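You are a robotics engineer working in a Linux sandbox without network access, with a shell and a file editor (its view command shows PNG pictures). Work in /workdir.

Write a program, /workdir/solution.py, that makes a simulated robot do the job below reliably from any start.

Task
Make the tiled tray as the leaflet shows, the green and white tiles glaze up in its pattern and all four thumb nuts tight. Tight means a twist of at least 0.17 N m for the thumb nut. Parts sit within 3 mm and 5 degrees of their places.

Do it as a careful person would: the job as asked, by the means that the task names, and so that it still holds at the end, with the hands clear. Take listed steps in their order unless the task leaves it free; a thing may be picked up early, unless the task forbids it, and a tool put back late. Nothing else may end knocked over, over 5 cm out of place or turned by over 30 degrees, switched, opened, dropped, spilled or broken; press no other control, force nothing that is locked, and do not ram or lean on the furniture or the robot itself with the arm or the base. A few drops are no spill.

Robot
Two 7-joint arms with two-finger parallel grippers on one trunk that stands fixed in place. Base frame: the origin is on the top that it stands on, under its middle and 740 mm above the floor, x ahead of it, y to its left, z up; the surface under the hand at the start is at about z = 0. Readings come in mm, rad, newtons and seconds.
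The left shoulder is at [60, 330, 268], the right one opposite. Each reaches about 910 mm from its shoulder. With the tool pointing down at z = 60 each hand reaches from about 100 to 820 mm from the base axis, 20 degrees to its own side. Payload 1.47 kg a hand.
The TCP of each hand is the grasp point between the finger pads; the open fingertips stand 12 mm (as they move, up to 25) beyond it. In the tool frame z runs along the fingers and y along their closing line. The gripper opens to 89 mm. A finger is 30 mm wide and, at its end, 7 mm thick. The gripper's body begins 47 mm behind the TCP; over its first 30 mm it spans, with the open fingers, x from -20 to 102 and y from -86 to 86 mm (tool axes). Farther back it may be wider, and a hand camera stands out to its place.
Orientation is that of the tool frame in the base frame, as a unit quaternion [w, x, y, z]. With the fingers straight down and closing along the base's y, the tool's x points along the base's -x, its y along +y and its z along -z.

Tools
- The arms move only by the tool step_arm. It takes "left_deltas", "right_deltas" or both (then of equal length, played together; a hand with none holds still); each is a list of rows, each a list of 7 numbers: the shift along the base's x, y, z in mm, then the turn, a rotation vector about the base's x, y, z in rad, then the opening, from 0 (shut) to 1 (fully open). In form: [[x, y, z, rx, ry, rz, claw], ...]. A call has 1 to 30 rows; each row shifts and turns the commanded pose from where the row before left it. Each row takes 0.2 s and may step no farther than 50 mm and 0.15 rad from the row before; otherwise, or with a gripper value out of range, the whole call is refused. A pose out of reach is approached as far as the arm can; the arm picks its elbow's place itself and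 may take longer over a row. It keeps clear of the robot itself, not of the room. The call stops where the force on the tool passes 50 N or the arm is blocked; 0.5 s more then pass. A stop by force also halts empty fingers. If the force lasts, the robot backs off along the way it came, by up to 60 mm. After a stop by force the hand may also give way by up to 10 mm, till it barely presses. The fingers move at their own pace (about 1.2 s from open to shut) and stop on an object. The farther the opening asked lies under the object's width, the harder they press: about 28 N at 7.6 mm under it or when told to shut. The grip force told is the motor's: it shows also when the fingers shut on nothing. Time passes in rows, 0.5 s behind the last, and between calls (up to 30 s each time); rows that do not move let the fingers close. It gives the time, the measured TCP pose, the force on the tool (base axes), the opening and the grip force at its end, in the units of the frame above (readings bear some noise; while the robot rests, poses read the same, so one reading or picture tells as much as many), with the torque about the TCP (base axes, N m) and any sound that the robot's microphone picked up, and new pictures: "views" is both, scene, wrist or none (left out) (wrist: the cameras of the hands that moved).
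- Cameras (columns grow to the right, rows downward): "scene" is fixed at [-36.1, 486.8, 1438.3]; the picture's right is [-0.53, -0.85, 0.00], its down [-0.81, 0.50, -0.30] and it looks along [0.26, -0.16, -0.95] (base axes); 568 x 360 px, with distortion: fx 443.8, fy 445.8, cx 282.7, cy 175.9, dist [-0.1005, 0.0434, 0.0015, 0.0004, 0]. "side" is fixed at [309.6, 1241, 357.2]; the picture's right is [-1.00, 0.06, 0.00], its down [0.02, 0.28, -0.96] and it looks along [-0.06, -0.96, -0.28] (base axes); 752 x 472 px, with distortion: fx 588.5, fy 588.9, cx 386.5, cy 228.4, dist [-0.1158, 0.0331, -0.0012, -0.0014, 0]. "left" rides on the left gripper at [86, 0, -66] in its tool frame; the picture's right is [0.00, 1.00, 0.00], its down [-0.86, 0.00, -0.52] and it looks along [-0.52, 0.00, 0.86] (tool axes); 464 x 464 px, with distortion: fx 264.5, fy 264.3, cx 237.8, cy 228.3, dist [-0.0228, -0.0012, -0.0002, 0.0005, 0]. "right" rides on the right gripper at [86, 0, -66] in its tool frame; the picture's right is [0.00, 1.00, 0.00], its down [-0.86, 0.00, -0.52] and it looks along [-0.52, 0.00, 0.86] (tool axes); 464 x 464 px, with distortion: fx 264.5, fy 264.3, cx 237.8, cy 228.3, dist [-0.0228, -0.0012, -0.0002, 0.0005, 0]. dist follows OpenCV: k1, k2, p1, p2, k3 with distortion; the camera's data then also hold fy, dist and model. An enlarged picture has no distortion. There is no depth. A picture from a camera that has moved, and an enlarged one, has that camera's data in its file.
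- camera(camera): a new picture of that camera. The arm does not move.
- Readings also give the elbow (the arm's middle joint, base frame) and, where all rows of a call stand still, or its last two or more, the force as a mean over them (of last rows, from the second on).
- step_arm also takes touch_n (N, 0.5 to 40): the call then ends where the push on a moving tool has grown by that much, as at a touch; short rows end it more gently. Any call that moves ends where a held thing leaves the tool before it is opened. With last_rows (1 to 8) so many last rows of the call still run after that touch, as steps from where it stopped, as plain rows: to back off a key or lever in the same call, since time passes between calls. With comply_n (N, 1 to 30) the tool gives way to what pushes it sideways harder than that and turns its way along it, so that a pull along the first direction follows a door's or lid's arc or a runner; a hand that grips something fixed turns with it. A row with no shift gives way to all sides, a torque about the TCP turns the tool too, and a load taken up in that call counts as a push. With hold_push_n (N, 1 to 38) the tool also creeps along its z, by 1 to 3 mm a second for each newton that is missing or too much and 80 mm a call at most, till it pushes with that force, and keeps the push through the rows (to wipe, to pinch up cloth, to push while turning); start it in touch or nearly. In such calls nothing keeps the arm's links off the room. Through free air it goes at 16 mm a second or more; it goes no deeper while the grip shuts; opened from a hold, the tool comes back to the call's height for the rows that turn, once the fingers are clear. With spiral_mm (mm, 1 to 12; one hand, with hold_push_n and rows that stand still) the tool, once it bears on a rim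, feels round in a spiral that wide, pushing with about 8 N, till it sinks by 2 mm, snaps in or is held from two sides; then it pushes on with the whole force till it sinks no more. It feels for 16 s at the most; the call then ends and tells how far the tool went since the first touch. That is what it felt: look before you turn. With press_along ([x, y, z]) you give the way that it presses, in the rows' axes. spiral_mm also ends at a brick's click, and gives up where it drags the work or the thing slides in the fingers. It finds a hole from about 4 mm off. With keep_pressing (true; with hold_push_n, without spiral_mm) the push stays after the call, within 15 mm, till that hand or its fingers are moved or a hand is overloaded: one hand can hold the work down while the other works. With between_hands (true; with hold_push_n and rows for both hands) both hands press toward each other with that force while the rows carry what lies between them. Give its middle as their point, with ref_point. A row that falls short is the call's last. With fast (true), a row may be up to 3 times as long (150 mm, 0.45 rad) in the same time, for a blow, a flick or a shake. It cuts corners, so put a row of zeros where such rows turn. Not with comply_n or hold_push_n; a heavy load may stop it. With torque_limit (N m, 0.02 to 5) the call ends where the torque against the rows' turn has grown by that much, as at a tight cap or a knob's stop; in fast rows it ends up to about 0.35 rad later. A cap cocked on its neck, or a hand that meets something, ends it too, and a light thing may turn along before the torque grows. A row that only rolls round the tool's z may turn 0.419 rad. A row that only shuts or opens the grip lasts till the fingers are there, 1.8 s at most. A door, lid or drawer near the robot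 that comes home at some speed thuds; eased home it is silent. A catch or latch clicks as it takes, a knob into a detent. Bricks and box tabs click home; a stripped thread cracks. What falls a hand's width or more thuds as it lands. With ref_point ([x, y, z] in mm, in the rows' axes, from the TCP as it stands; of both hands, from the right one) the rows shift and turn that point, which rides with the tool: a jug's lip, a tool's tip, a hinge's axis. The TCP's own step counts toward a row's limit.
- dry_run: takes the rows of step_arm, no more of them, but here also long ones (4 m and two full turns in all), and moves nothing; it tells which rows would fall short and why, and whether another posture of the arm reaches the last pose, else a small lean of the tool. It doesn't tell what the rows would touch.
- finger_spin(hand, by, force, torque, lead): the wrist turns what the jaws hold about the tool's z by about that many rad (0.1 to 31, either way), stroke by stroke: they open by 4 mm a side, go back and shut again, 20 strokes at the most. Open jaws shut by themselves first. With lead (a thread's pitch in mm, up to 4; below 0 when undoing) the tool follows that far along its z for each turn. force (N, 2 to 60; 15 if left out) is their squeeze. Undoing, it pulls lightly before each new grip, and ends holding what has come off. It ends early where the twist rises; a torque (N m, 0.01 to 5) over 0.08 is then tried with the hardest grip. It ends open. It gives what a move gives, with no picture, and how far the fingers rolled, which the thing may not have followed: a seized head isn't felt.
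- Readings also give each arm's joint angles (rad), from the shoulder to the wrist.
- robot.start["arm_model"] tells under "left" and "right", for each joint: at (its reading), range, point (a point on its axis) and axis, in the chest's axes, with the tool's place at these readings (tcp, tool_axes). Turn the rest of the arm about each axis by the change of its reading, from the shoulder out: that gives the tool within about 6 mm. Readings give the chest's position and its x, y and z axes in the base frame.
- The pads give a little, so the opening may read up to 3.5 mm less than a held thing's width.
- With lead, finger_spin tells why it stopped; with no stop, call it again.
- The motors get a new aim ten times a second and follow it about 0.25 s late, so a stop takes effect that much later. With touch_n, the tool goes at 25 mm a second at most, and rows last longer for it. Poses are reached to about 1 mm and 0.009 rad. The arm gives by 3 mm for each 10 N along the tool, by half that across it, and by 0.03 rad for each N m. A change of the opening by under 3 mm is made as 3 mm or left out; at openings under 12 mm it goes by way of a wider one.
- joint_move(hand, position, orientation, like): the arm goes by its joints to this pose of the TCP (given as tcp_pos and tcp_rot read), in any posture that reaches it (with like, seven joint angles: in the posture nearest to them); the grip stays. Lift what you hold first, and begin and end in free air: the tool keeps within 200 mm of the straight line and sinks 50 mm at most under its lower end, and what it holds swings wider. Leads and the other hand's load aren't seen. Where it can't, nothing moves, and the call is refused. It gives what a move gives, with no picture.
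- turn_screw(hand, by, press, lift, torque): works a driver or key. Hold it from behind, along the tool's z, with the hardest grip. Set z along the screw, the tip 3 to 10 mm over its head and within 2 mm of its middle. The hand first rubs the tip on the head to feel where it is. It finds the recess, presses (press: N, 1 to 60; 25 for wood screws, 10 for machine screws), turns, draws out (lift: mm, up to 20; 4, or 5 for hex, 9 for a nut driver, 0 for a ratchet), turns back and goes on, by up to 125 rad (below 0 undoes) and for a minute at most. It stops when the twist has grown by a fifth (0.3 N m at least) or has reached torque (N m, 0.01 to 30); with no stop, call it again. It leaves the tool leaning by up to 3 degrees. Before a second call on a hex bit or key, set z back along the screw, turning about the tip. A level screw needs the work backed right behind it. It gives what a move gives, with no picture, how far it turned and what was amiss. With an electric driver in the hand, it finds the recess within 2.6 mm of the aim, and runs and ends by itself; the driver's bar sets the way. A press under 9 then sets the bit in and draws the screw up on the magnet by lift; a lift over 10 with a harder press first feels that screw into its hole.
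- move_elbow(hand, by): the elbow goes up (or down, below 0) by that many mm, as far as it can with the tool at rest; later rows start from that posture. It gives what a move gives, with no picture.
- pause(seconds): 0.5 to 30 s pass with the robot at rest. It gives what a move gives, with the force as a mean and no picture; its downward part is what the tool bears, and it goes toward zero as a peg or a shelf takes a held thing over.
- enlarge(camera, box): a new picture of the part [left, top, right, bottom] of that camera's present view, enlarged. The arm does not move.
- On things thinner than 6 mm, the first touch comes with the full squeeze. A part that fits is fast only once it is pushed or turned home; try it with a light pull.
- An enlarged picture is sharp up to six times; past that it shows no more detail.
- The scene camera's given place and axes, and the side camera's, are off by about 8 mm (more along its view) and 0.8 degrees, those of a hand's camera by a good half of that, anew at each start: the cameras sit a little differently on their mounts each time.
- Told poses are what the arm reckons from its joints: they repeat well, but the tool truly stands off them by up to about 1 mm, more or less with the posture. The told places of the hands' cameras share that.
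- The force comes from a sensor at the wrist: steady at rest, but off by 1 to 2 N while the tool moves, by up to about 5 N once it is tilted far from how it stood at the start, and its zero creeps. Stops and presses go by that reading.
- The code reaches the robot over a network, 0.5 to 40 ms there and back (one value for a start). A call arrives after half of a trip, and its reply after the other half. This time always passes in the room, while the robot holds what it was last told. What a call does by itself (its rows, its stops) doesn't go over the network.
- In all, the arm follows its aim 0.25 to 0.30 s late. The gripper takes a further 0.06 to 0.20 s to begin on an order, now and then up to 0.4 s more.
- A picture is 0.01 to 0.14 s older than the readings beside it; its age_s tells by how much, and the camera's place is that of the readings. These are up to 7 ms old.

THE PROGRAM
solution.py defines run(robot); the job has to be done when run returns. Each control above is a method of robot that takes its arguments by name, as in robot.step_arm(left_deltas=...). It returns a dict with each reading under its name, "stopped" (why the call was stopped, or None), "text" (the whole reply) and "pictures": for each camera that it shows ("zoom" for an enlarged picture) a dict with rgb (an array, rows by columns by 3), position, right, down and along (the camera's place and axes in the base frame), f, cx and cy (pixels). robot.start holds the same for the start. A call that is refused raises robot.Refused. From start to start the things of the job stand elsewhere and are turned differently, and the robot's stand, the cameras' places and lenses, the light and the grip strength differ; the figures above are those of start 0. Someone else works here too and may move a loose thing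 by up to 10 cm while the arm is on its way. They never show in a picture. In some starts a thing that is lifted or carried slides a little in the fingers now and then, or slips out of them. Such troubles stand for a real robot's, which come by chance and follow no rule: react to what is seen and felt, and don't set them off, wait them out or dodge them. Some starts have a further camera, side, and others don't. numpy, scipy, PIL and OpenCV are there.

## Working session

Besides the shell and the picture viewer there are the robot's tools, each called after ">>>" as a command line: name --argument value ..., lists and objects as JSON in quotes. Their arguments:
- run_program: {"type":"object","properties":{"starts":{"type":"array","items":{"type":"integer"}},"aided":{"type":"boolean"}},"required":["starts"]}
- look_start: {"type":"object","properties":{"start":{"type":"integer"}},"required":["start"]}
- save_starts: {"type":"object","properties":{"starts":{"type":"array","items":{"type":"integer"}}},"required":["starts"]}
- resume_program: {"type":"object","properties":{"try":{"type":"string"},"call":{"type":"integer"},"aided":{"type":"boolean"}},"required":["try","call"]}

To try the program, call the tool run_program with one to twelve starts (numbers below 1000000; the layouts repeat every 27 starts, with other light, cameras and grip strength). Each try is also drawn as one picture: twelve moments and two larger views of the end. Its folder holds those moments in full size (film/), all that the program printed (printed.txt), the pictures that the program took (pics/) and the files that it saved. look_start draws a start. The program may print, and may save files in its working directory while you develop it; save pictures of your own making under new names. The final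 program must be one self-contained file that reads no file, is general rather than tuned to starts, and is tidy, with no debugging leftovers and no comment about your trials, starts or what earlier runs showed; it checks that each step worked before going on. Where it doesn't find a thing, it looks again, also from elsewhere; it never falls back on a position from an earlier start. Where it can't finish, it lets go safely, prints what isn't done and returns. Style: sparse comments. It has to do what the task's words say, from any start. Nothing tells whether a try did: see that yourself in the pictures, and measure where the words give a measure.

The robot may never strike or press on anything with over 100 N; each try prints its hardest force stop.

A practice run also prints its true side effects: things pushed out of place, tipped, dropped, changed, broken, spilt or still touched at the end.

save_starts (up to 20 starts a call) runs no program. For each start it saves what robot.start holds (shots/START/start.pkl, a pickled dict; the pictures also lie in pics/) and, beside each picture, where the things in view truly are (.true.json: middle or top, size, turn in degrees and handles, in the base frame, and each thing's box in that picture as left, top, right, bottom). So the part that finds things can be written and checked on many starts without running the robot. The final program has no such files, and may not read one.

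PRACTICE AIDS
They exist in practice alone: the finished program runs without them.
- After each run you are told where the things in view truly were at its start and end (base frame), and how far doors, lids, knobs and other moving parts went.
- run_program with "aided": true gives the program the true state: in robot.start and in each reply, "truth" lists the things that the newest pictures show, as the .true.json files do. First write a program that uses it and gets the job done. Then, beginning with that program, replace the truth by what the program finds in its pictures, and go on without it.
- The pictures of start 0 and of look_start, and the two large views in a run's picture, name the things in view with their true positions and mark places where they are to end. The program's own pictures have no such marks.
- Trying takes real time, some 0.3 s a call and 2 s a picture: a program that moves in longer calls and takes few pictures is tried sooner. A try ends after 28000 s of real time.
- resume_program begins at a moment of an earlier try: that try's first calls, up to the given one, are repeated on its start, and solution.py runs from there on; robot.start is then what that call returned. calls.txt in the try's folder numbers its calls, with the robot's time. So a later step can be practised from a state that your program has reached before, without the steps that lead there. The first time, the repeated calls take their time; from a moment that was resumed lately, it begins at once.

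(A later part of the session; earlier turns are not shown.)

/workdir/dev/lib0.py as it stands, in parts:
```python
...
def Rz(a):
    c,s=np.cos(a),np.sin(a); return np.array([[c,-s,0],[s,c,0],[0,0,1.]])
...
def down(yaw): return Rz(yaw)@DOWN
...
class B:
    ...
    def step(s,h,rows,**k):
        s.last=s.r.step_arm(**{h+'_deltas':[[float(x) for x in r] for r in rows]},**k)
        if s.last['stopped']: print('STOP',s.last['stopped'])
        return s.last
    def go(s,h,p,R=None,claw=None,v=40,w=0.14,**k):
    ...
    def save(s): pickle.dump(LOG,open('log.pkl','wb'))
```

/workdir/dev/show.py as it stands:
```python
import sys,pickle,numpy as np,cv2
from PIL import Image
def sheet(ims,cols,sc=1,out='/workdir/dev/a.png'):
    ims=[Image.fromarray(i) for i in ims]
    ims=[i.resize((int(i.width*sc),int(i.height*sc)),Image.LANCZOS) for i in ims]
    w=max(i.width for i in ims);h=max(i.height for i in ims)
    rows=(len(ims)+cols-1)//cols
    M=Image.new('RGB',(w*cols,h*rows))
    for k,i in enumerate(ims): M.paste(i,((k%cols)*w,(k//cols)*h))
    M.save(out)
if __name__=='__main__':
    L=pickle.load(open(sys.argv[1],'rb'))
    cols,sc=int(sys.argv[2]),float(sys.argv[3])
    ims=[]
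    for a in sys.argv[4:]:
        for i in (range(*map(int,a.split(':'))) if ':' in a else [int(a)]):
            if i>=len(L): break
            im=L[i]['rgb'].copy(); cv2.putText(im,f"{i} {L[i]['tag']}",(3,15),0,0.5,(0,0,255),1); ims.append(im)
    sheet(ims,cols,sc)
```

View /workdir/dev/a.png

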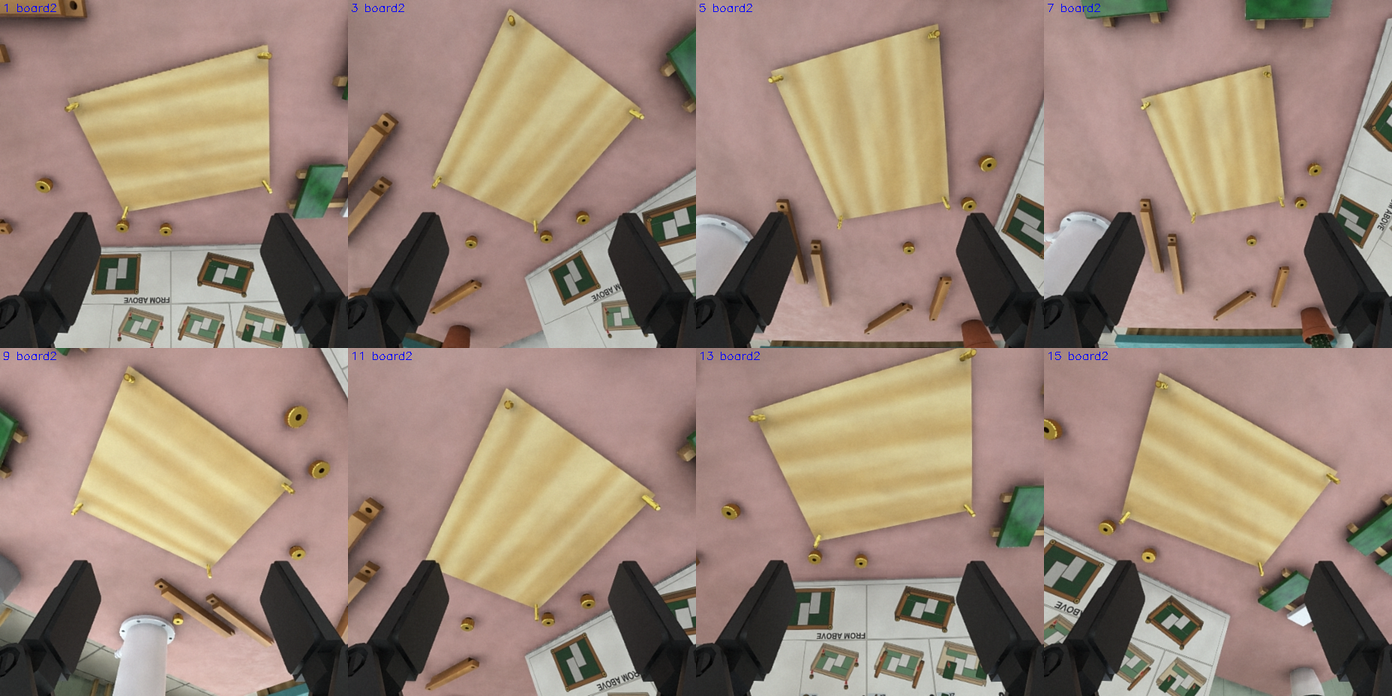

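```bash
cd /workdir; cat > dev/fit0.py <<'E'
import numpy as np, cv2, pickle
from scipy.spatial.transform import Rotation as Rot
from scipy.optimize import least_squares
from show import sheet
np.set_printoptions(precision=3,suppress=True,linewidth=200)
def pose(p=(0,0,0),rv=(0,0,0)):
    T=np.eye(4);T[:3,:3]=cv2.Rodrigues(np.array(rv,float))[0];T[:3,3]=p;return T
def ap(T,P): return np.asarray(P)@T[:3,:3].T+T[:3,3]
inv=np.linalg.inv
class View:
    def __init__(s,p):
        s.rgb=p['rgb'];s.img=p['rgb'].astype(np.float32)
        T=np.eye(4);U,_,V=np.linalg.svd(np.array([p['right'],p['down'],p['along']]).T);T[:3,:3]=U@V;T[:3,3]=p['position'];s.told=T;s.T=T
        s.f=np.array([p['f'],p.get('fy',p['f'])]);s.c=np.array([p['cx'],p['cy']])-.5;s.d=np.array(p.get('dist',np.zeros(5)));s.p=p
    def proj(s,P,T=None):
        T=s.T if T is None else T
        Q=(np.asarray(P)-T[:3,3])@T[:3,:3];x,y=Q[...,0]/Q[...,2],Q[...,1]/Q[...,2];r=x*x+y*y;k1,k2,p1,p2,k3=s.d
        g=1+r*(k1+r*k2)
        return np.stack([x*g+2*p1*x*y+p2*(r+2*x*x),y*g+p1*(r+2*y*y)+2*p2*x*y],-1)*s.f+s.c
def box_sil(lo,hi,eye,step,r):
    lo=np.array(lo,float)+r;hi=np.array(hi,float)-r;out=[]
    for a in range(3):
        b,c=(a+1)%3,(a+2)%3
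        for sb in(-1,1):
            for sc in(-1,1):
                pb=hi[b] if sb>0 else lo[b];pc=hi[c] if sc>0 else lo[c]
                if (sb*(eye[b]-pb)>0)==(sc*(eye[c]-pc)>0):continue
                n=max(1,int((hi[a]-lo[a])/step));t=lo[a]+(np.arange(n)+.5)/n*(hi[a]-lo[a])
                P=np.zeros((n,9));P[:,a]=t;P[:,b]=pb;P[:,c]=pc;P[:,3+a]=1;P[:,6+b]=sb;P[:,6+c]=sc;out.append(P)
    O=np.vstack(out);P,Tn,N=O[:,:3],O[:,3:6],O[:,6:]
    M=np.cross(Tn,P-eye);M/=np.linalg.norm(M,axis=1)[:,None];M*=np.sign((M*N).sum(1))[:,None]
    return P+r*M,Tn,M,N
def measure(v,T,P,Tn,M,R):
    uv=v.proj(ap(T,P));t=v.proj(ap(T,P+Tn*.1))-uv;t/=np.linalg.norm(t,axis=1)[:,None]
    n=np.stack([-t[:,1],t[:,0]],1);n*=np.sign((n*(v.proj(ap(T,P+M*.1))-uv)).sum(1))[:,None]
    s=np.arange(-R-3,R+3.01,.5)
    pr=0
    for k in(-1,0,1):
        g=(uv[:,None]+s[None,:,None]*n[:,None]+k*t[:,None]).astype(np.float32)
        pr=pr+cv2.remap(v.img,g[...,0],g[...,1],cv2.INTER_LINEAR)/3
    ok=(g.min((1,2))>1)&(g.max((1,2))<462)
    L=np.log(pr+8); Y=L[...,1]-L[...,2]
    d=Y[:,:-6]-Y[:,6:]; i=d[:,3:-3].argmax(1)+6; ar=np.arange(len(i))
    ok&=d[ar,i-3]>.12
    w=pr[ar[:,None],i[:,None]+np.arange(-5,6)]
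    ok&=w.max(2).min(1)>50
    dc=w[:,0]-w[:,-1]; a=((w-w[:,-1:])*dc[:,None]).sum(2)/(dc*dc).sum(1)[:,None].clip(1)
    g=np.clip(a[:,:-1]-a[:,1:],0,None)**2
    off=s[i]+(g*(np.arange(10)-4.5)*.5).sum(1)/g.sum(1).clip(1e-9)
    return uv+off[:,None]*n,n,ok
if __name__=='__main__':
    L=pickle.load(open('/workdir/runs/005_start13/log.pkl','rb'))
    V=[View(L[i]) for i in range(1,16,2)]+[View(L[16])]
    for free in ([],[9,10,11],[9,10,11,12,13,14]):
      x=np.array([0,0,0,0,0,0,357,-133,np.radians(104),0,0,0,0,0,0.]);idx=list(range(9))+free
      f0,c0=V[0].f.copy(),V[0].c.copy()
      for R in(14,6,3,3):
        obs=[]
        for v in V:
            v.T=v.told@pose(x[:3],x[3:6]);T=pose([x[6],x[7],0],[0,0,x[8]])
            P,Tn,M,N=box_sil([-120,-95,0],[120,95,9],ap(inv(T),v.T[:3,3]),4,.5)
            uv,n,ok=measure(v,T,P,Tn,M,R);obs.append((v,P[ok],uv[ok],n[ok],N[ok]))
        def res(y,split=False):
            x[idx]=y
            T=pose([x[6],x[7],0],[0,0,x[8]]);E=pose(x[:3],x[3:6])
            for v in V: v.f=f0+x[12];v.c=c0+x[13:15]
            r=[((v.proj(ap(T,P+N*[x[9],x[10],0]+(N[:,2:]>0)*[0,0,x[11]]),v.told@E)-uv)*n).sum(1) for v,P,uv,n,N in obs]
            return r if split else np.concatenate(r)
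        x[idx]=least_squares(res,x[idx].copy(),loss='cauchy',f_scale=R/8,x_scale='jac').x
      print(x[:3],np.degrees(x[3:6]),x[6:8],np.degrees(x[8]),x[9:],[round(float(np.median(abs(r))),2) for r in res(x[idx],True)])
      if len(free)==0:
        for v,P,uv,n,N in obs:
            def r2(y): return ((v.proj(ap(pose([x[6]+y[0],x[7]+y[1],y[2]],[0,0,x[8]+y[3]]),P))-uv)*n).sum(1)
            s=least_squares(r2,np.zeros(4),loss='cauchy',f_scale=.3);print(s.x[:3],np.degrees(s.x[3]).round(3),np.median(abs(s.fun)).round(3),len(P),(N[:,2]<0).sum())
      for v in V: v.f=f0;v.c=c0
E
cd dev; python3 fit0.py
```

```text
[-2.789  0.384  7.925] [ 0.349  0.167 -0.16 ] [ 357.238 -133.578] 103.80703013438443 [0. 0. 0. 0. 0. 0.] [0.13, 0.18, 0.14, 0.19, 0.1, 0.19, 0.21, 0.15, 0.13]
[ 0.382  0.027 -0.321] -0.035 0.111 213 59
[-0.153 -0.196  0.283] 0.003 0.062 210 0
[-0.147  0.141 -0.076] -0.031 0.09 210 0
[ 0.346 -0.806 -0.417] -0.004 0.099 213 47
[-0.008  0.036 -0.171] -0.02 0.092 208 0
[0.077 0.154 0.339] 0.024 0.073 204 47
[-0.258 -0.069 -0.065] -0.005 0.068 201 0
[-0.008  0.083 -0.345] 0.007 0.064 213 59
[ 0.902  0.162 -1.054] 0.016 0.081 60 0
[-2.319 -3.477 16.172] [0.442 0.043 0.045] [ 357.174 -133.581] 103.5685412585883 [-0.547 -0.47  -8.03   0.     0.     0.   ] [0.12, 0.21, 0.1, 0.1, 0.11, 0.1, 0.09, 0.13, 0.07]
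[-2.346 -3.592 16.161] [0.426 0.129 0.037] [ 357.16  -133.586] 103.59122224349704 [-0.48  -0.423 -8.268  0.08   0.424  0.085] [0.12, 0.21, 0.1, 0.1, 0.1, 0.11, 0.09, 0.14, 0.06]
```

```bash
cd /workdir; cat > dev/kin0.py <<'E'
from scipy.optimize import least_squares
def wrap(a): return (a+np.pi)%(2*np.pi)-np.pi
class Kin:
    def __init__(s,start,h):
        m=start['arm_model'][h]; s.q0=np.array(m['at']); s.lim=np.array(m['range']); ch=np.array(start['chest position'])
        s.pt=np.array(m['point'])+ch; s.ax=np.array(m['axis']); s.tcp=np.array(m['tcp'])+ch; s.R=np.array(m['tool_axes']).T; s.base=s.pt[0]; s.sg=s.ax[0][2]
    def fk(s,q):
        R=np.eye(3);t=np.zeros(3);J=[]
        for i in range(7):
            p=R@s.pt[i]+t;a=R@s.ax[i];J.append((p,a))
            Q=cv2.Rodrigues(a*(q[i]-s.q0[i]))[0];R=Q@R;t=Q@(t-p)+p
        return R@s.tcp+t,R@s.R,J
    def planar(s,p,yaw):
        d=np.array(p)-s.base; be=np.arctan2(d[1],d[0]); rel=(yaw-be)%(2*np.pi)
        def full(x): return np.array([s.sg*be,x[0],0,x[1],0,x[2],s.sg*(np.pi-rel)])
        def r(x):
            t,R,_=s.fk(full(x)); return np.r_[t-p,300*R[:2,2]]
        o=least_squares(r,[0,2,1.]); return full(o.x),np.abs(o.fun).max()
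def R2q(R): x=Rot.from_matrix(R).as_quat(); return [float(x[3]),float(x[0]),float(x[1]),float(x[2])]
def jm(b,h,p,yaw):
    q,e=Kin(b.r.start,h).planar(p,yaw); c=b.last['clock']
    try: b.last=b.r.joint_move(hand=h,position=[float(x) for x in p],orientation=R2q(down(yaw)),like=[float(x) for x in q])
    except b.r.Refused as ex: print('REFUSED',ex); return
    print('jm',np.round(p),q.round(2),b.last[h+'_joint angles'],round(b.last['clock']-c,1),b.last['stopped'])
E
cat > dev/e3.py <<'E'
import re
def run(robot):
    b=B(robot); t=time.time(); D=np.radians; h='left'
    jm(b,'right',[200,-650,300],D(-150))
    base=np.array([60,330,0])
    def pol(r,a,z): return base+[r*np.cos(D(a)),r*np.sin(D(a)),z]
    def dry(pts,c):
        p,R=b.pose(h); rows=[]
        for q in pts: rows.append([float(x) for x in q-p]+[0,0,0,c]); p=q
        s=robot.dry_run(**{h+'_deltas':rows})['text']
        return s.replace('left hand would fall short: ','').replace('(1 is at the shoulder)','').replace('reaches the last pose from here','').replace("the arm would meet the robot's",'')
    for rel in (20,60,90,135,180,270):
        jm(b,h,pol(400,0,150),D(rel))
        for c in (1,.3):
            print(rel,c,'in',dry([pol(400,0,35),pol(100,0,35)],c))
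        print(rel,'in120',dry([pol(400,0,120),pol(100,0,120)],c))
    for z in (25,50,100,150,200,300): print(z,dry([pol(400,0,z),pol(800,0,z)],1))
    for a in(-30,-60,-30,0,30,0):
        b.go(h,pol(400,a,150),down(D(270+a))); print(b.last[h+'_joint angles'])
    for r in (300,230,300,400,600,400):
        b.go(h,pol(r,0,100)); print(b.last[h+'_joint angles'])
    for i in range(2):
        b.step(h,[[0,0,1,0,0,0,1]]*10); print(b.last[h+'_joint angles'])
    for yaw in (0,90,180,-60):
      for a in (0,40,-40):
        jm(b,h,[300*np.cos(D(a))*.8,300*np.sin(D(a))*.8,150],D(yaw+(0 if yaw!=-60 else -40)))
        for z in (35,120):
            p=b.pose(h)[0]
            print('mast',yaw,a,z,dry([np.array([p[0],p[1],z]),np.array([0,0,z])],.3))
    print(b.last['text'])
    print('real',time.time()-t)
E
cat dev/lib0.py dev/kin0.py dev/e3.py > solution.py
```

```text
(no output)
```

>>> run_program --starts '[13]' --aided true

```text
start 13: the program ran to its end; ended at 73 s after 81 calls; force stops 0; side effects: none; picture: runs/007_start13/film.png
truly, at the start (base frame, mm): tray board middle [357.0, -133.0, 19.0], turned 104.0 degrees; long rail middle [199.0, -352.0, 10.0], turned 88.0 degrees; short rail middle [514.0, -534.0, 10.0], turned 90.0 degrees; long rail middle [241.0, -453.0, 10.0], turned -91.0 degrees; short rail middle [391.0, -637.0, 10.0], turned 55.0 degrees; white tile middle [428.0, 162.0, 17.0], turned 2.0 degrees; white tile middle [229.0, 247.0, 17.0], turned 4.0 degrees; green tile middle [240.0, 83.0, 17.0], turned 4.0 degrees; green tile middle [235.0, 165.0, 17.0], turned 4.0 degrees; green tile middle [431.0, 80.0, 17.0], turned 2.0 degrees; green tile middle [425.0, 244.0, 17.0], turned 2.0 degrees; thumb nut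 middle [519.0, -157.0, 8.0], turned -63.0 degrees; thumb nut middle [511.0, -234.0, 8.0], turned 109.0 degrees; thumb nut middle [152.0, -337.0, 8.0], turned 116.0 degrees; thumb nut middle [423.0, -345.0, 8.0], turned -17.0 degrees; leaflet middle [668.0, -146.0, 133.0], turned -88.0 degrees
truly, at the end (base frame, mm): tray board middle [357.0, -133.0, 19.0], turned 104.0 degrees; long rail middle [199.0, -352.0, 10.0], turned 88.0 degrees; short rail middle [514.0, -534.0, 10.0], turned 90.0 degrees; long rail middle [241.0, -453.0, 10.0], turned -91.0 degrees; short rail middle [391.0, -637.0, 10.0], turned 55.0 degrees; white tile middle [428.0, 162.0, 17.0], turned 2.0 degrees; white tile middle [229.0, 247.0, 17.0], turned 4.0 degrees; green tile middle [240.0, 83.0, 17.0], turned 4.0 degrees; green tile middle [235.0, 165.0, 17.0], turned 4.0 degrees; green tile middle [431.0, 80.0, 17.0], turned 2.0 degrees; green tile middle [425.0, 244.0, 17.0], turned 2.0 degrees; thumb nut middle [519.0, -157.0, 8.0], turned -63.0 degrees; thumb nut middle [511.0, -234.0, 8.0], turned 109.0 degrees; thumb nut middle [152.0, -337.0, 8.0], turned 116.0 degrees; thumb nut middle [423.0, -345.0, 8.0], turned -17.0 degrees; tile rest middle [235.0, 165.0, 6.0], turned -86.0 degrees
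w 2 (row 2:  body; short by 50.0 mm and 0.0 rad; no clear posture ; it does with the tool turned by [0.0, 0.524, 0.0] rad about the base axes)
jm [184. 154. 150.] [ 0.96 -0.91  0.    2.97  0.    1.08  0.96] [0.96, -0.916, 0.002, 2.972, -0.002, 1.082, 0.962] 1.7 None
mast 180 40 35 row 2 (row 2:  body; short by 90.0 mm and 0.0 rad; no clear posture )
mast 180 40 120 row 2 (row 2:  body; short by 51.0 mm and 0.0 rad; no clear posture ; it does with the tool turned by [-0.367, 0.367, 0.0] rad about the base axes)
jm [ 184. -154.  150.] [1.32 0.19 0.   2.05 0.   0.91 1.32] [1.216, 0.19, 0.11, 2.042, -0.028, 0.911, 1.342] 2.2 None
mast 180 -40 35 row 2 (row 2:  body; short by 90.0 mm and 0.0 rad; no clear posture )
mast 180 -40 120 row 2 (row 2:  body; short by 51.0 mm and 0.0 rad; no clear posture ; it does with the tool turned by [-0.367, 0.367, 0.0] rad about the base axes)
jm [240.   0. 150.] [ 1.07 -0.2   0.    2.5   0.    0.85  2.47] [1.051, -0.204, 0.019, 2.498, 0.007, 0.846, 2.466] 2.1 None
mast -60 0 35 row 2 (row 2:  body; short by 114.0 mm and 0.0 rad; no clear posture )
mast -60 0 120 row 2 (row 2:  body; short by 81.0 mm and 0.0 rad; no clear posture )
jm [184. 154. 150.] [ 0.96 -0.91  0.    2.97  0.    1.08  2.35] [0.948, -0.918, 0.009, 2.974, 0.009, 1.082, 2.347] 1.7 None
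mast -60 40 35 row 2 (row 2:  body; short by 90.0 mm and 0.0 rad; no clear posture )
mast -60 40 120 row 2 (row 2:  body; short by 47.0 mm and 0.0 rad; no clear posture )
jm [ 184. -154.  150.] [1.32 0.19 0.   2.05 0.   0.91 2.72] [1.225, 0.185, 0.098, 2.049, -0.023, 0.906, 2.735] 2.9 None
mast -60 -40 35 row 2 (row 2:  body; short by 107.0 mm and 0.0 rad; no clear posture )
mast -60 -40 120 row 2 (row 2:  body; short by 68.0 mm and 0.0 rad; no clear posture )
clock: 72.6
left_tcp_pos: [184.3, -153.8, 150.1]
left_tcp_rot: [0.001, 0.765, 0.643, 0.0]
left_contact_force: [0.0, -0.4, 0.5]
left_torque: [0.09, -0.01, 0.01]
left_opening: 88.8
left_grasp_force: 0.0
left_joint angles: [1.225, 0.185, 0.098, 2.049, -0.023, 0.906, 2.735]
left_elbow: [91.2, 228.8, 546.0]
right_tcp_pos: [200.0, -649.8, 299.8]
right_tcp_rot: [0.0, 0.966, 0.257, -0.001]
right_contact_force: [-0.2, 0.0, 0.0]
right_torque: [0.01, -0.02, -0.01]
right_opening: 88.8
right_grasp_force: 0.1
right_joint angles: [-1.101, -0.443, -0.045, 2.26, -0.021, 1.323, -1.658]
right_elbow: [23.0, -260.8, 554.9]
chest position: [-0.1, -0.0, 268.0]
chest axes: [[1.0, 0.0, 0.0], [0.0, 1.0, 0.0], [0.0, 0.0, 1.0]]
real 67.0372850894928
```

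```bash
cd /workdir; cat $(ls -d runs/* | tail -1)/printed.txt | cut -c1-220 | grep -v '^left_\|^chest\|^right_\|^go '
```

```text
jm [ 200 -650  300] [-1.16 -0.44  0.    2.26  0.    1.32 -1.68] [-1.105, -0.443, -0.044, 2.26, -0.019, 1.323, -1.667] 3.6 None
jm [460. 330. 150.] [-0.   -0.12  0.    2.42  0.    0.85 -2.79] [-0.005, -0.124, 0.003, 2.417, 0.002, 0.846, -2.791] 1.7 None
20 1 in row 2 (row 2: joint 4 at its end ; short by 73.0 mm and 0.0 rad; no clear posture )
20 0.3 in row 2 (row 2: joint 4 at its end ; short by 73.0 mm and 0.0 rad; no clear posture )
20 in120 row 2 (row 2:  body; short by 67.0 mm and 0.0 rad; no clear posture ; it does with the tool turned by [0.227, 0.471, 0.0] rad about the base axes)
jm [460. 330. 150.] [-0.   -0.12  0.    2.42  0.    0.85 -2.09] [-0.044, -0.122, 0.042, 2.416, 0.005, 0.85, -2.098] 1.6 None
60 1 in row 2 (row 2: joint 4 at its end ; short by 74.0 mm and 0.0 rad; no clear posture )
60 0.3 in row 2 (row 2: joint 4 at its end ; short by 74.0 mm and 0.0 rad; no clear posture )
60 in120 row 2 (row 2:  body; short by 36.0 mm and 0.0 rad; no clear posture )
jm [460. 330. 150.] [-0.   -0.12  0.    2.42  0.    0.85 -1.57] [-0.072, -0.122, 0.07, 2.416, 0.012, 0.85, -1.583] 1.5 None
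90 1 in row 2 (row 2: joint 4 at its end ; short by 75.0 mm and 0.0 rad; no clear posture )
90 0.3 in row 2 (row 2: joint 4 at its end ; short by 75.0 mm and 0.0 rad; no clear posture )
90 in120 row 2 (row 2:  body; short by 56.0 mm and 0.0 rad; no clear posture )
jm [460. 330. 150.] [-0.   -0.12  0.    2.42  0.    0.85 -0.79] [-0.014, -0.122, 0.014, 2.417, 0.005, 0.848, -0.792] 1.8 None
135 1 in row 2 (row 2: joint 4 at its end ; short by 74.0 mm and 0.0 rad; no clear posture )
135 0.3 in row 2 (row 2: joint 4 at its end ; short by 74.0 mm and 0.0 rad; no clear posture )
135 in120 row 2 (row 2: joint 2, 4 at its end ; short by 21.0 mm and 0.0 rad; no clear posture )
jm [460. 330. 150.] [-0.   -0.12  0.    2.42  0.    0.85 -0.  ] [-0.061, -0.124, 0.061, 2.419, 0.016, 0.845, -0.012] 1.8 None
180 1 in row 2 (row 2: joint 4 at its end ; short by 74.0 mm and 0.0 rad; no clear posture ; it does with the tool turned by [-0.367, 0.367, 0.0] rad about the base axes)
180 0.3 in row 2 (row 2: joint 4 at its end ; short by 74.0 mm and 0.0 rad; no clear posture ; it does with the tool turned by [-0.367, 0.367, 0.0] rad about the base axes)
180 in120 row 2 (row 2: joint 2, 4 at its end ; short by 25.0 mm and 0.0 rad; no clear posture ; it does with the tool turned by [0.0, 0.262, 0.0] rad about the base axes)
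jm [460. 330. 150.] [-0.   -0.12  0.    2.42  0.    0.85  1.57] [-0.033, -0.126, 0.033, 2.419, 0.005, 0.846, 1.567] 2.6 None
270 1 in row 2 (row 2: joint 4 at its end ; short by 74.0 mm and 0.0 rad; no clear posture )
270 0.3 in row 2 (row 2: joint 4 at its end ; short by 74.0 mm and 0.0 rad; no clear posture )
270 in120 row 2 (row 2:  body; short by 59.0 mm and 0.0 rad; no clear posture )
25 row 2 (row 2: the arm is stretched; short by 75.0 mm and 0.0 rad; no clear posture )
50 row 2 (row 2: the arm is stretched; short by 76.0 mm and 0.0 rad; no clear posture )
100 row 2 (row 2: the arm is stretched; short by 81.0 mm and 0.0 rad; no clear posture )
150 row 2 (row 2: the arm is stretched; short by 88.0 mm and 0.0 rad; no clear posture )
200 row 2 (row 2: the arm is stretched; short by 100.0 mm and 0.0 rad; no clear posture )
300 row 2 (row 2: the arm is stretched; short by 138.0 mm and 0.0 rad; no clear posture )
[0.229, -0.129, 0.293, 2.417, 0.047, 0.85, 1.534]
[0.49, -0.147, 0.552, 2.417, 0.099, 0.853, 1.496]
[0.216, -0.126, 0.298, 2.41, 0.052, 0.857, 1.531]
[-0.049, -0.126, 0.052, 2.419, 0.007, 0.846, 1.564]
[-0.321, -0.129, -0.202, 2.423, -0.031, 0.843, 1.592]
[-0.061, -0.119, 0.059, 2.409, 0.003, 0.855, 1.566]
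[-0.002, -0.354, 0.009, 2.803, -0.003, 0.696, 1.58]
[-0.007, -0.702, 0.01, 3.026, 0.002, 0.815, 1.571]
[-0.017, -0.36, 0.021, 2.81, 0.003, 0.695, 1.571]
[-0.026, -0.016, 0.028, 2.466, -0.007, 0.698, 1.578]
[-0.01, 0.572, 0.014, 1.623, -0.016, 0.953, 1.581]
[-0.002, -0.016, 0.005, 2.466, -0.007, 0.695, 1.58]
[-0.002, -0.04, 0.005, 2.459, -0.007, 0.724, 1.58]
[-0.002, -0.063, 0.005, 2.45, -0.007, 0.757, 1.578]
jm [240.   0. 150.] [ 1.07 -0.2   0.    2.5   0.    0.85 -2.07] [0.997, -0.206, 0.077, 2.503, 0.016, 0.845, -2.08] 4.9 None
mast 0 0 35 row 2 (row 2:  body; short by 123.0 mm and 0.0 rad; no clear posture )
mast 0 0 120 row 2 (row 2:  body; short by 100.0 mm and 0.0 rad; no clear posture )
jm [184. 154. 150.] [ 0.96 -0.91  0.    2.97  0.    1.08 -2.19] [0.97, -0.918, -0.016, 2.974, -0.014, 1.082, -2.175] 1.6 None
mast 0 40 35 row 2 (row 2:  body; short by 90.0 mm and 0.0 rad; no clear posture )
mast 0 40 120 row 2 (row 2:  body; short by 40.0 mm and 0.0 rad; no clear posture )
jm [ 184. -154.  150.] [ 1.32  0.19  0.    2.05  0.    0.91 -1.82] [1.227, 0.188, 0.098, 2.047, -0.023, 0.904, -1.801] 2.3 None
mast 0 -40 35 row 2 (row 2:  body; short by 90.0 mm and 0.0 rad; no clear posture )
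mast 0 -40 120 row 2 (row 2:  body; short by 41.0 mm and 0.0 rad; no clear posture )
jm [240.   0. 150.] [ 1.07 -0.2   0.    2.5   0.    0.85 -0.5 ] [1.056, -0.206, 0.016, 2.503, 0.002, 0.843, -0.499] 2.3 None
mast 90 0 35 row 2 (row 2:  body; short by 116.0 mm and 0.0 rad; no clear posture )
mast 90 0 120 row 2 (row 2:  body; short by 84.0 mm and 0.0 rad; no clear posture )
jm [184. 154. 150.] [ 0.96 -0.91  0.    2.97  0.    1.08 -0.61] [0.951, -0.918, 0.005, 2.976, 0.003, 1.082, -0.618] 1.8 None
mast 90 40 35 row 2 (row 2:  body; short by 99.0 mm and 0.0 rad; no clear posture )
mast 90 40 120 row 2 (row 2:  body; short by 57.0 mm and 0.0 rad; no clear posture )
jm [ 184. -154.  150.] [ 1.32  0.19  0.    2.05  0.    0.91 -0.25] [1.246, 0.187, 0.079, 2.049, -0.026, 0.908, -0.23] 2.9 None
mast 90 -40 35 row 2 (row 2:  body; short by 99.0 mm and 0.0 rad; no clear posture )
mast 90 -40 120 row 2 (row 2:  body; short by 56.0 mm and 0.0 rad; no clear posture )
jm [240.   0. 150.] [ 1.07 -0.2   0.    2.5   0.    0.85  1.07] [1.072, -0.208, 0.0, 2.503, -0.002, 0.841, 1.07] 3.1 None
mast 180 0 35 row 2 (row 2:  body; short by 71.0 mm and 0.0 rad; no clear posture )
mast 180 0 120 row 2 (row 2:  body; short by 50.0 mm and 0.0 rad; no clear posture ; it does with the tool turned by [0.0, 0.524, 0.0] rad about the base axes)
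jm [184. 154. 150.] [ 0.96 -0.91  0.    2.97  0.    1.08  0.96] [0.96, -0.916, 0.002, 2.972, -0.002, 1.082, 0.962] 1.7 None
mast 180 40 35 row 2 (row 2:  body; short by 90.0 mm and 0.0 rad; no clear posture )
mast 180 40 120 row 2 (row 2:  body; short by 51.0 mm and 0.0 rad; no clear posture ; it does with the tool turned by [-0.367, 0.367, 0.0] rad about the base axes)
jm [ 184. -154.  150.] [1.32 0.19 0.   2.05 0.   0.91 1.32] [1.216, 0.19, 0.11, 2.042, -0.028, 0.911, 1.342] 2.2 None
mast 180 -40 35 row 2 (row 2:  body; short by 90.0 mm and 0.0 rad; no clear posture )
mast 180 -40 120 row 2 (row 2:  body; short by 51.0 mm and 0.0 rad; no clear posture ; it does with the tool turned by [-0.367, 0.367, 0.0] rad about the base axes)
jm [240.   0. 150.] [ 1.07 -0.2   0.    2.5   0.    0.85  2.47] [1.051, -0.204, 0.019, 2.498, 0.007, 0.846, 2.466] 2.1 None
mast -60 0 35 row 2 (row 2:  body; short by 114.0 mm and 0.0 rad; no clear posture )
mast -60 0 120 row 2 (row 2:  body; short by 81.0 mm and 0.0 rad; no clear posture )
jm [184. 154. 150.] [ 0.96 -0.91  0.    2.97  0.    1.08  2.35] [0.948, -0.918, 0.009, 2.974, 0.009, 1.082, 2.347] 1.7 None
mast -60 40 35 row 2 (row 2:  body; short by 90.0 mm and 0.0 rad; no clear posture )
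mast -60 40 120 row 2 (row 2:  body; short by 47.0 mm and 0.0 rad; no clear posture )
jm [ 184. -154.  150.] [1.32 0.19 0.   2.05 0.   0.91 2.72] [1.225, 0.185, 0.098, 2.049, -0.023, 0.906, 2.735] 2.9 None
mast -60 -40 35 row 2 (row 2:  body; short by 107.0 mm and 0.0 rad; no clear posture )
mast -60 -40 120 row 2 (row 2:  body; short by 68.0 mm and 0.0 rad; no clear posture )
clock: 72.6
real 67.0372850894928
```

```bash
cd /workdir; cat > dev/lib1.py <<'E'
D=np.radians
BASE={'left':np.array([60,330.]),'right':np.array([60,-330.])}
def tip(w): return np.sqrt(55**2-(w/2-8.9)**2)-29.6
class A:
    def __init__(s,b,h):
        s.b=b;s.h=h;s.sync();s.w=88.8
    def sync(s):
        s.p,R=s.b.pose(s.h); s.yaw=np.arctan2(-R[1,0],-R[0,0])
    def jm(s,p,yaw): jm(s.b,s.h,p,yaw); s.p=np.array(p,float); s.yaw=yaw
    def rel(s,p,yaw):
        d=np.array(p[:2])-BASE[s.h]; be=np.arctan2(d[1],d[0]); return np.hypot(*d),be,(yaw-be)%(2*np.pi)
    def best(s,p,yaws): return min(yaws,key=lambda y:abs(s.rel(p,y)[2]-np.pi))
    def run(s,rows,**k):
        for i in range(0,len(rows),30):
            r=s.b.step(s.h,[list(x)+[s.w/88.8] for x in rows[i:i+30]],**k)
            if r['stopped']: return False
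        return True
    def carry(s,p,yaw):
        a=np.r_[s.rel(s.p,s.yaw),s.p[2]];c=np.r_[s.rel(p,yaw),p[2]]
        n=int(max(2,np.linalg.norm(np.array(p)-s.p)/25+1,abs(c[1]+c[2]-a[1]-a[2])/.14+1))
        P=np.linspace(a,c,n+1);W=np.c_[BASE[s.h]+P[:,:1]*np.c_[np.cos(P[:,1]),np.sin(P[:,1])],P[:,3],np.zeros((n+1,2)),P[:,1]+P[:,2]]
        s.run(np.diff(W,axis=0));s.p=np.array(p,float);s.yaw=yaw
    def line(s,p,v=20,**k):
        d=np.array(p,float)-s.p;L=np.linalg.norm(d);n=int(L/v)+1
        if s.run([list(d/n)+[0,0,0]]*n,**k): s.p=s.p+d; return True
        s.p=s.p+d*((s.b.pose(s.h)[0]-s.p)@d)/L**2; return False
    def z(s,z,v=20,**k): return s.line([s.p[0],s.p[1],z],v,**k)
    def grip(s,w): s.w=w; s.run([[0]*6]); s.say('grip %g'%w)
    def say(s,t): r=s.b.last;h=s.h;print(t,r['clock'],r[h+'_tcp_pos'],s.p.round(1),r[h+'_opening'],r[h+'_grasp_force'],r[h+'_contact_force'],r[h+'_torque'],[l for l in r['text'].split('\n') if 'sound' in l or 'heard' in l])
    def pic(s,t,box=None): return s.b.pic(s.h,t,box)
E
cat > dev/e4.py <<'E'
def run(robot):
    b=B(robot); t=time.time()
    try: job(b,robot)
    finally: b.save(); print('real',time.time()-t)
def job(b,robot):
    L,R=A(b,'left'),A(b,'right')
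    c=np.array([357.2,-133.6,0]);by=D(103.8);U=Rz(by)
    def at(u,v,z): return c+U@[u,v,z]
    L.jm([250,550,250],D(150))
    R.jm(at(0,0,80),D(-90)); R.grip(18); R.z(45); R.z(25,.7,touch_n=2); R.say('board top'); zb=b.pose('right')[0][2]; R.z(80)
    R.line(at(-150,20,80)); R.z(32); R.z(20,.7,touch_n=2); R.say('table'); zb-=b.pose('right')[0][2]; R.z(80); print('thick',zb); zb=round(zb)
    R.grip(88); R.carry(at(-160,86,60),by);R.z(25); R.pic('side'); R.pic('sidez',[170,270,310,440]); R.z(80)
    def rail(x,y,yaw,u,v,ry,g,off):
        yaw=R.best([x,y],[D(yaw),D(yaw+180)]); o=-down(yaw)[:2,0]*-off
        R.grip(36); R.jm([x+o[0],y+o[1],130],yaw); R.pic('pre'); R.z(g+25.4+15); R.z(g+25.4,5); R.grip(8); R.pic('held'); R.z(g+25.4+45); R.pic('lifted'); R.say('lifted')
        yaw=R.best(at(u,v,0),[by+ry,by+ry+np.pi]); p=at(u,v,g+25.4+45)+down(yaw)[:,0]*off
        R.carry(p,yaw); R.z(g+25.4+42 if ry==0 else g+25.4+32); R.pic('over'); R.say('over')
        R.z(g+25.4+zb-2,1.2,touch_n=3); R.say('down')
        if R.p[2]>g+25.4+zb+2:
            R.pic('stuck'); R.run([[0]*6]*3,hold_push_n=6,spiral_mm=3); print(b.last['text'][:400]); R.say('spiral'); R.sync()
            R.z(g+25.4+zb-2,1.2,touch_n=5); R.say('down')
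        R.pic('seated'); R.grip(30); R.z(150); R.pic('after')
    rail(241,-453,-91,0,-86,0,6,25)
    rail(199,-352,88,0,86,0,6,0) if False else None
    # second long rail lies close to the right base: left arm
    R.jm([200,-650,250],D(-150))
    R0=R; R=L; rail(199,-352,88,0,86,0,6,25); R=R0
    def tile(x,y,yaw,u,v,ry,off):
        # off: grip point along the tile's placed +axis
        py=L.best(at(u,v,0),[by+ry,by+ry+np.pi]); sg=1 if py==by+ry else -1
        yaw=L.best([x,y],[D(yaw),D(yaw+180)]); o=np.array([np.cos(yaw),np.sin(yaw)])*off*sg
        zt=12+2+tip(48)
        L.grip(66); L.jm([x+o[0],y+o[1],120],yaw); L.pic('pre'); L.z(zt+15); L.z(zt,5); L.grip(40); L.pic('held'); L.z(zt+35); L.pic('lifted'); L.say('lifted')
        p=at(u,v,zt+35)+off*np.array([np.cos(by+ry),np.sin(by+ry),0])
        L.carry(p,py); L.pic('over'); L.z(zt-12+zb+12); L.z(zt-12+zb-2,.8,touch_n=2.5); L.say('down'); L.pic('seated'); L.grip(55); L.z(120); L.pic('after')
    def push(u,v,du,dv):
        d=U@[du,dv,0]; a=np.arctan2(d[1],d[0]); e=d/np.linalg.norm(d)
        p=at(u,v,0)-e*11; yaw=L.best(p,[a+np.pi/2,a-np.pi/2]); L.grip(0); L.carry(p+[0,0,90],yaw); L.z(zb+2.5+24.7+12); L.z(zb+2.5+24.7,3,touch_n=3); L.pic('prepush')
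        L.line(L.p+d+e*4,3); L.say('pushed'); L.pic('pushed'); L.line(L.p-e*3); L.z(140); L.grip(88); L.pic('after')
    tile(428,162,2,-25.5,-25.5,np.pi/2,0)
    tile(229,247,4,25.5,25.5,np.pi/2,20)
    tile(240,83,4,-94,51,0,-44); push(-144,51,43,0)
    tile(235,165,4,94,-51,0,44); push(144,-51,-43,0)
    tile(431,80,2,-88.5,-25.5,np.pi/2,0); push(-113,-25.5,12,0)
    tile(425,244,2,88.5,25.5,np.pi/2,0); push(113,25.5,-12,0)
    L.carry(at(0,0,220),L.yaw); L.pic('tiles')
    L.jm([250,550,250],D(150))
    rail(514,-534,90,111,0,np.pi/2,11,0)
    rail(391,-637,55,-111,0,np.pi/2,11,0)
    for (x,y),(u,v) in (((423,-345),(-111,86)),):
        yaw=D(60); R.grip(40); R.jm([x,y,100],yaw); R.pic('pre'); R.z(45);R.z(3+25.4,5); R.grip(12); R.pic('held'); R.z(3+25.4+47); R.pic('lifted')
        p=at(u,v,R.p[2]); R.carry(p,R.rel(p,0)[1]+np.pi); R.pic('over'); R.pic('overz',[170,200,310,340]); R.z(3+25.4+28,.7,touch_n=2); R.say('down'); R.pic('on')
        for i in range(3):
            r=b.last=robot.finger_spin(hand='right',by=31,lead=1,torque=.25); R.say('spin'); print({k:v for k,v in r.items() if k not in('text','truth') and not k.startswith(('left','chest'))})
            R.pic('spun')
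        R.sync(); R.z(150); R.pic('after')
E
cat dev/lib0.py dev/kin0.py dev/lib1.py dev/e4.py > solution.py
```

```text
(no output)
```

>>> run_program --starts '[13]' --aided true

```text
start 13: the program ran to its end; ended at 493 s after 256 calls; force stops 0; side effects: none; picture: runs/008_start13/film.png
truly, at the start (base frame, mm): tray board middle [357.0, -133.0, 19.0], turned 104.0 degrees; long rail middle [199.0, -352.0, 10.0], turned 88.0 degrees; short rail middle [514.0, -534.0, 10.0], turned 90.0 degrees; long rail middle [241.0, -453.0, 10.0], turned -91.0 degrees; short rail middle [391.0, -637.0, 10.0], turned 55.0 degrees; white tile middle [428.0, 162.0, 17.0], turned 2.0 degrees; white tile middle [229.0, 247.0, 17.0], turned 4.0 degrees; green tile middle [240.0, 83.0, 17.0], turned 4.0 degrees; green tile middle [235.0, 165.0, 17.0], turned 4.0 degrees; green tile middle [431.0, 80.0, 17.0], turned 2.0 degrees; green tile middle [425.0, 244.0, 17.0], turned 2.0 degrees; thumb nut middle [519.0, -157.0, 8.0], turned -63.0 degrees; thumb nut middle [511.0, -234.0, 8.0], turned 109.0 degrees; thumb nut middle [152.0, -337.0, 8.0], turned 116.0 degrees; thumb nut middle [423.0, -345.0, 8.0], turned -17.0 degrees; leaflet middle [668.0, -146.0, 133.0], turned -88.0 degrees
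truly, at the end (base frame, mm): tray board middle [355.0, -135.0, 19.0], turned 104.0 degrees; long rail middle [199.0, -352.0, 10.0], turned 88.0 degrees; short rail middle [517.0, -586.0, 10.0], turned 89.0 degrees; long rail middle [439.0, -114.0, 20.0], turned 104.0 degrees; short rail middle [382.0, -243.0, 28.0], turned -166.0 degrees; white tile middle [387.0, -153.0, 15.0], turned 14.0 degrees; white tile middle [324.0, -117.0, 15.0], turned 14.0 degrees; green tile middle [318.0, -196.0, 15.0], turned -76.0 degrees; green tile middle [392.0, -73.0, 15.0], turned -76.0 degrees; green tile middle [399.0, -203.0, 15.0], turned 14.0 degrees; green tile middle [428.0, 240.0, 17.0], turned 0.0 degrees; thumb nut middle [519.0, -157.0, 8.0], turned -63.0 degrees; thumb nut middle [511.0, -234.0, 8.0], turned 109.0 degrees; thumb nut middle [152.0, -337.0, 8.0], turned 116.0 degrees; thumb nut middle [299.0, -263.0, 37.0], turned -17.0 degrees; leaflet middle [668.0, -146.0, 133.0], turned -88.0 degrees
 [383.5, -241.4, 46.3] [ 383.7 -241.4   46.3] 30.0 0.0 [-0.7, -0.2, 0.3] [0.05, -0.09, -0.02] []
grip 40 310.2 [383.6, -241.4, 150.4] [ 383.7 -241.4  150. ] 40.0 0.1 [-0.4, -0.5, 0.1] [0.08, -0.06, -0.02] []
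jm [ 423 -345  100] [-0.04 -0.13  0.    2.6   0.    0.68  2.05] [-0.106, -0.136, 0.065, 2.601, 0.019, 0.675, 2.04] 3.2 None
grip 12 317.4 [422.3, -344.8, 28.2] [ 423.  -345.    28.4] 21.1 19.5 [-0.8, -0.2, 0.6] [0.06, -0.08, -0.02] []
STOP stopped in row 17 (right hand): the force on the tool changed by as much as was asked; the commanded pose now lies on the row's line, as far along as the tool got
down 326.8 [300.3, -262.0, 64.0] [ 300.2 -261.9   64. ] 21.1 19.3 [-0.4, 0.2, -1.0] [0.01, -0.01, -0.02] []
spin 389.0 [300.0, -262.6, 61.2] [ 300.2 -261.9   64. ] 32.6 0.1 [-0.4, -0.4, 0.1] [0.08, -0.05, -0.02] []
{'stopped': None, 'clock': 389.0, 'right_tcp_pos': [300.0, -262.6, 61.2], 'right_tcp_rot': [-0.001, -0.13, 0.992, 0.005], 'right_contact_force': [-0.4, -0.4, 0.1], 'right_mean force': [-0.38, -0.55, -0.57], 'right_torque': [0.08, -0.05, -0.02], 'right_opening': 32.6, 'right_grasp_force': 0.1, 'right_joint angles': [-0.272, -0.511, 0.686, 2.985, 0.562, 0.646, 2.763], 'right_elbow': [-35.2, -269.1, 543.1], 'fingers rolled': 18.85, 'strokes': 7, 'pictures': {}}
spin 448.3 [299.1, -263.0, 58.0] [ 300.2 -261.9   64. ] 32.6 0.0 [-0.3, -0.1, 0.5] [0.03, -0.04, -0.02] []
{'stopped': None, 'clock': 448.3, 'right_tcp_pos': [299.1, -263.0, 58.0], 'right_tcp_rot': [0.002, -0.127, 0.992, 0.005], 'right_contact_force': [-0.3, -0.1, 0.5], 'right_mean force': [-0.3, -0.25, -0.18], 'right_torque': [0.03, -0.04, -0.02], 'right_opening': 32.6, 'right_grasp_force': 0.0, 'right_joint angles': [-0.297, -0.517, 0.728, 2.991, 0.604, 0.632, 2.744], 'right_elbow': [-35.0, -263.8, 541.9], 'fingers rolled': 15.708, 'strokes': 6, 'pictures': {}}
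spin 491.1 [299.0, -263.3, 56.1] [ 300.2 -261.9   64. ] 32.9 0.0 [-0.2, -0.2, 0.4] [0.05, -0.02, -0.01] []
{'stopped': 'the twist at the wrist rose to the torque asked for', 'clock': 491.1, 'right_tcp_pos': [299.0, -263.3, 56.1], 'right_tcp_rot': [-0.005, 0.814, -0.581, -0.005], 'right_contact_force': [-0.2, -0.2, 0.4], 'right_mean force': [-0.42, -0.2, 0.47], 'right_torque': [0.05, -0.02, -0.01], 'right_opening': 32.9, 'right_grasp_force': 0.0, 'right_joint angles': [-0.033, -0.436, 0.389, 3.011, 0.333, 0.56, 1.276], 'right_elbow': [-18.9, -307.1, 553.8], 'fingers rolled': 4.939, 'strokes': 5, 'pictures': {}}
real 644.2784175872803
```

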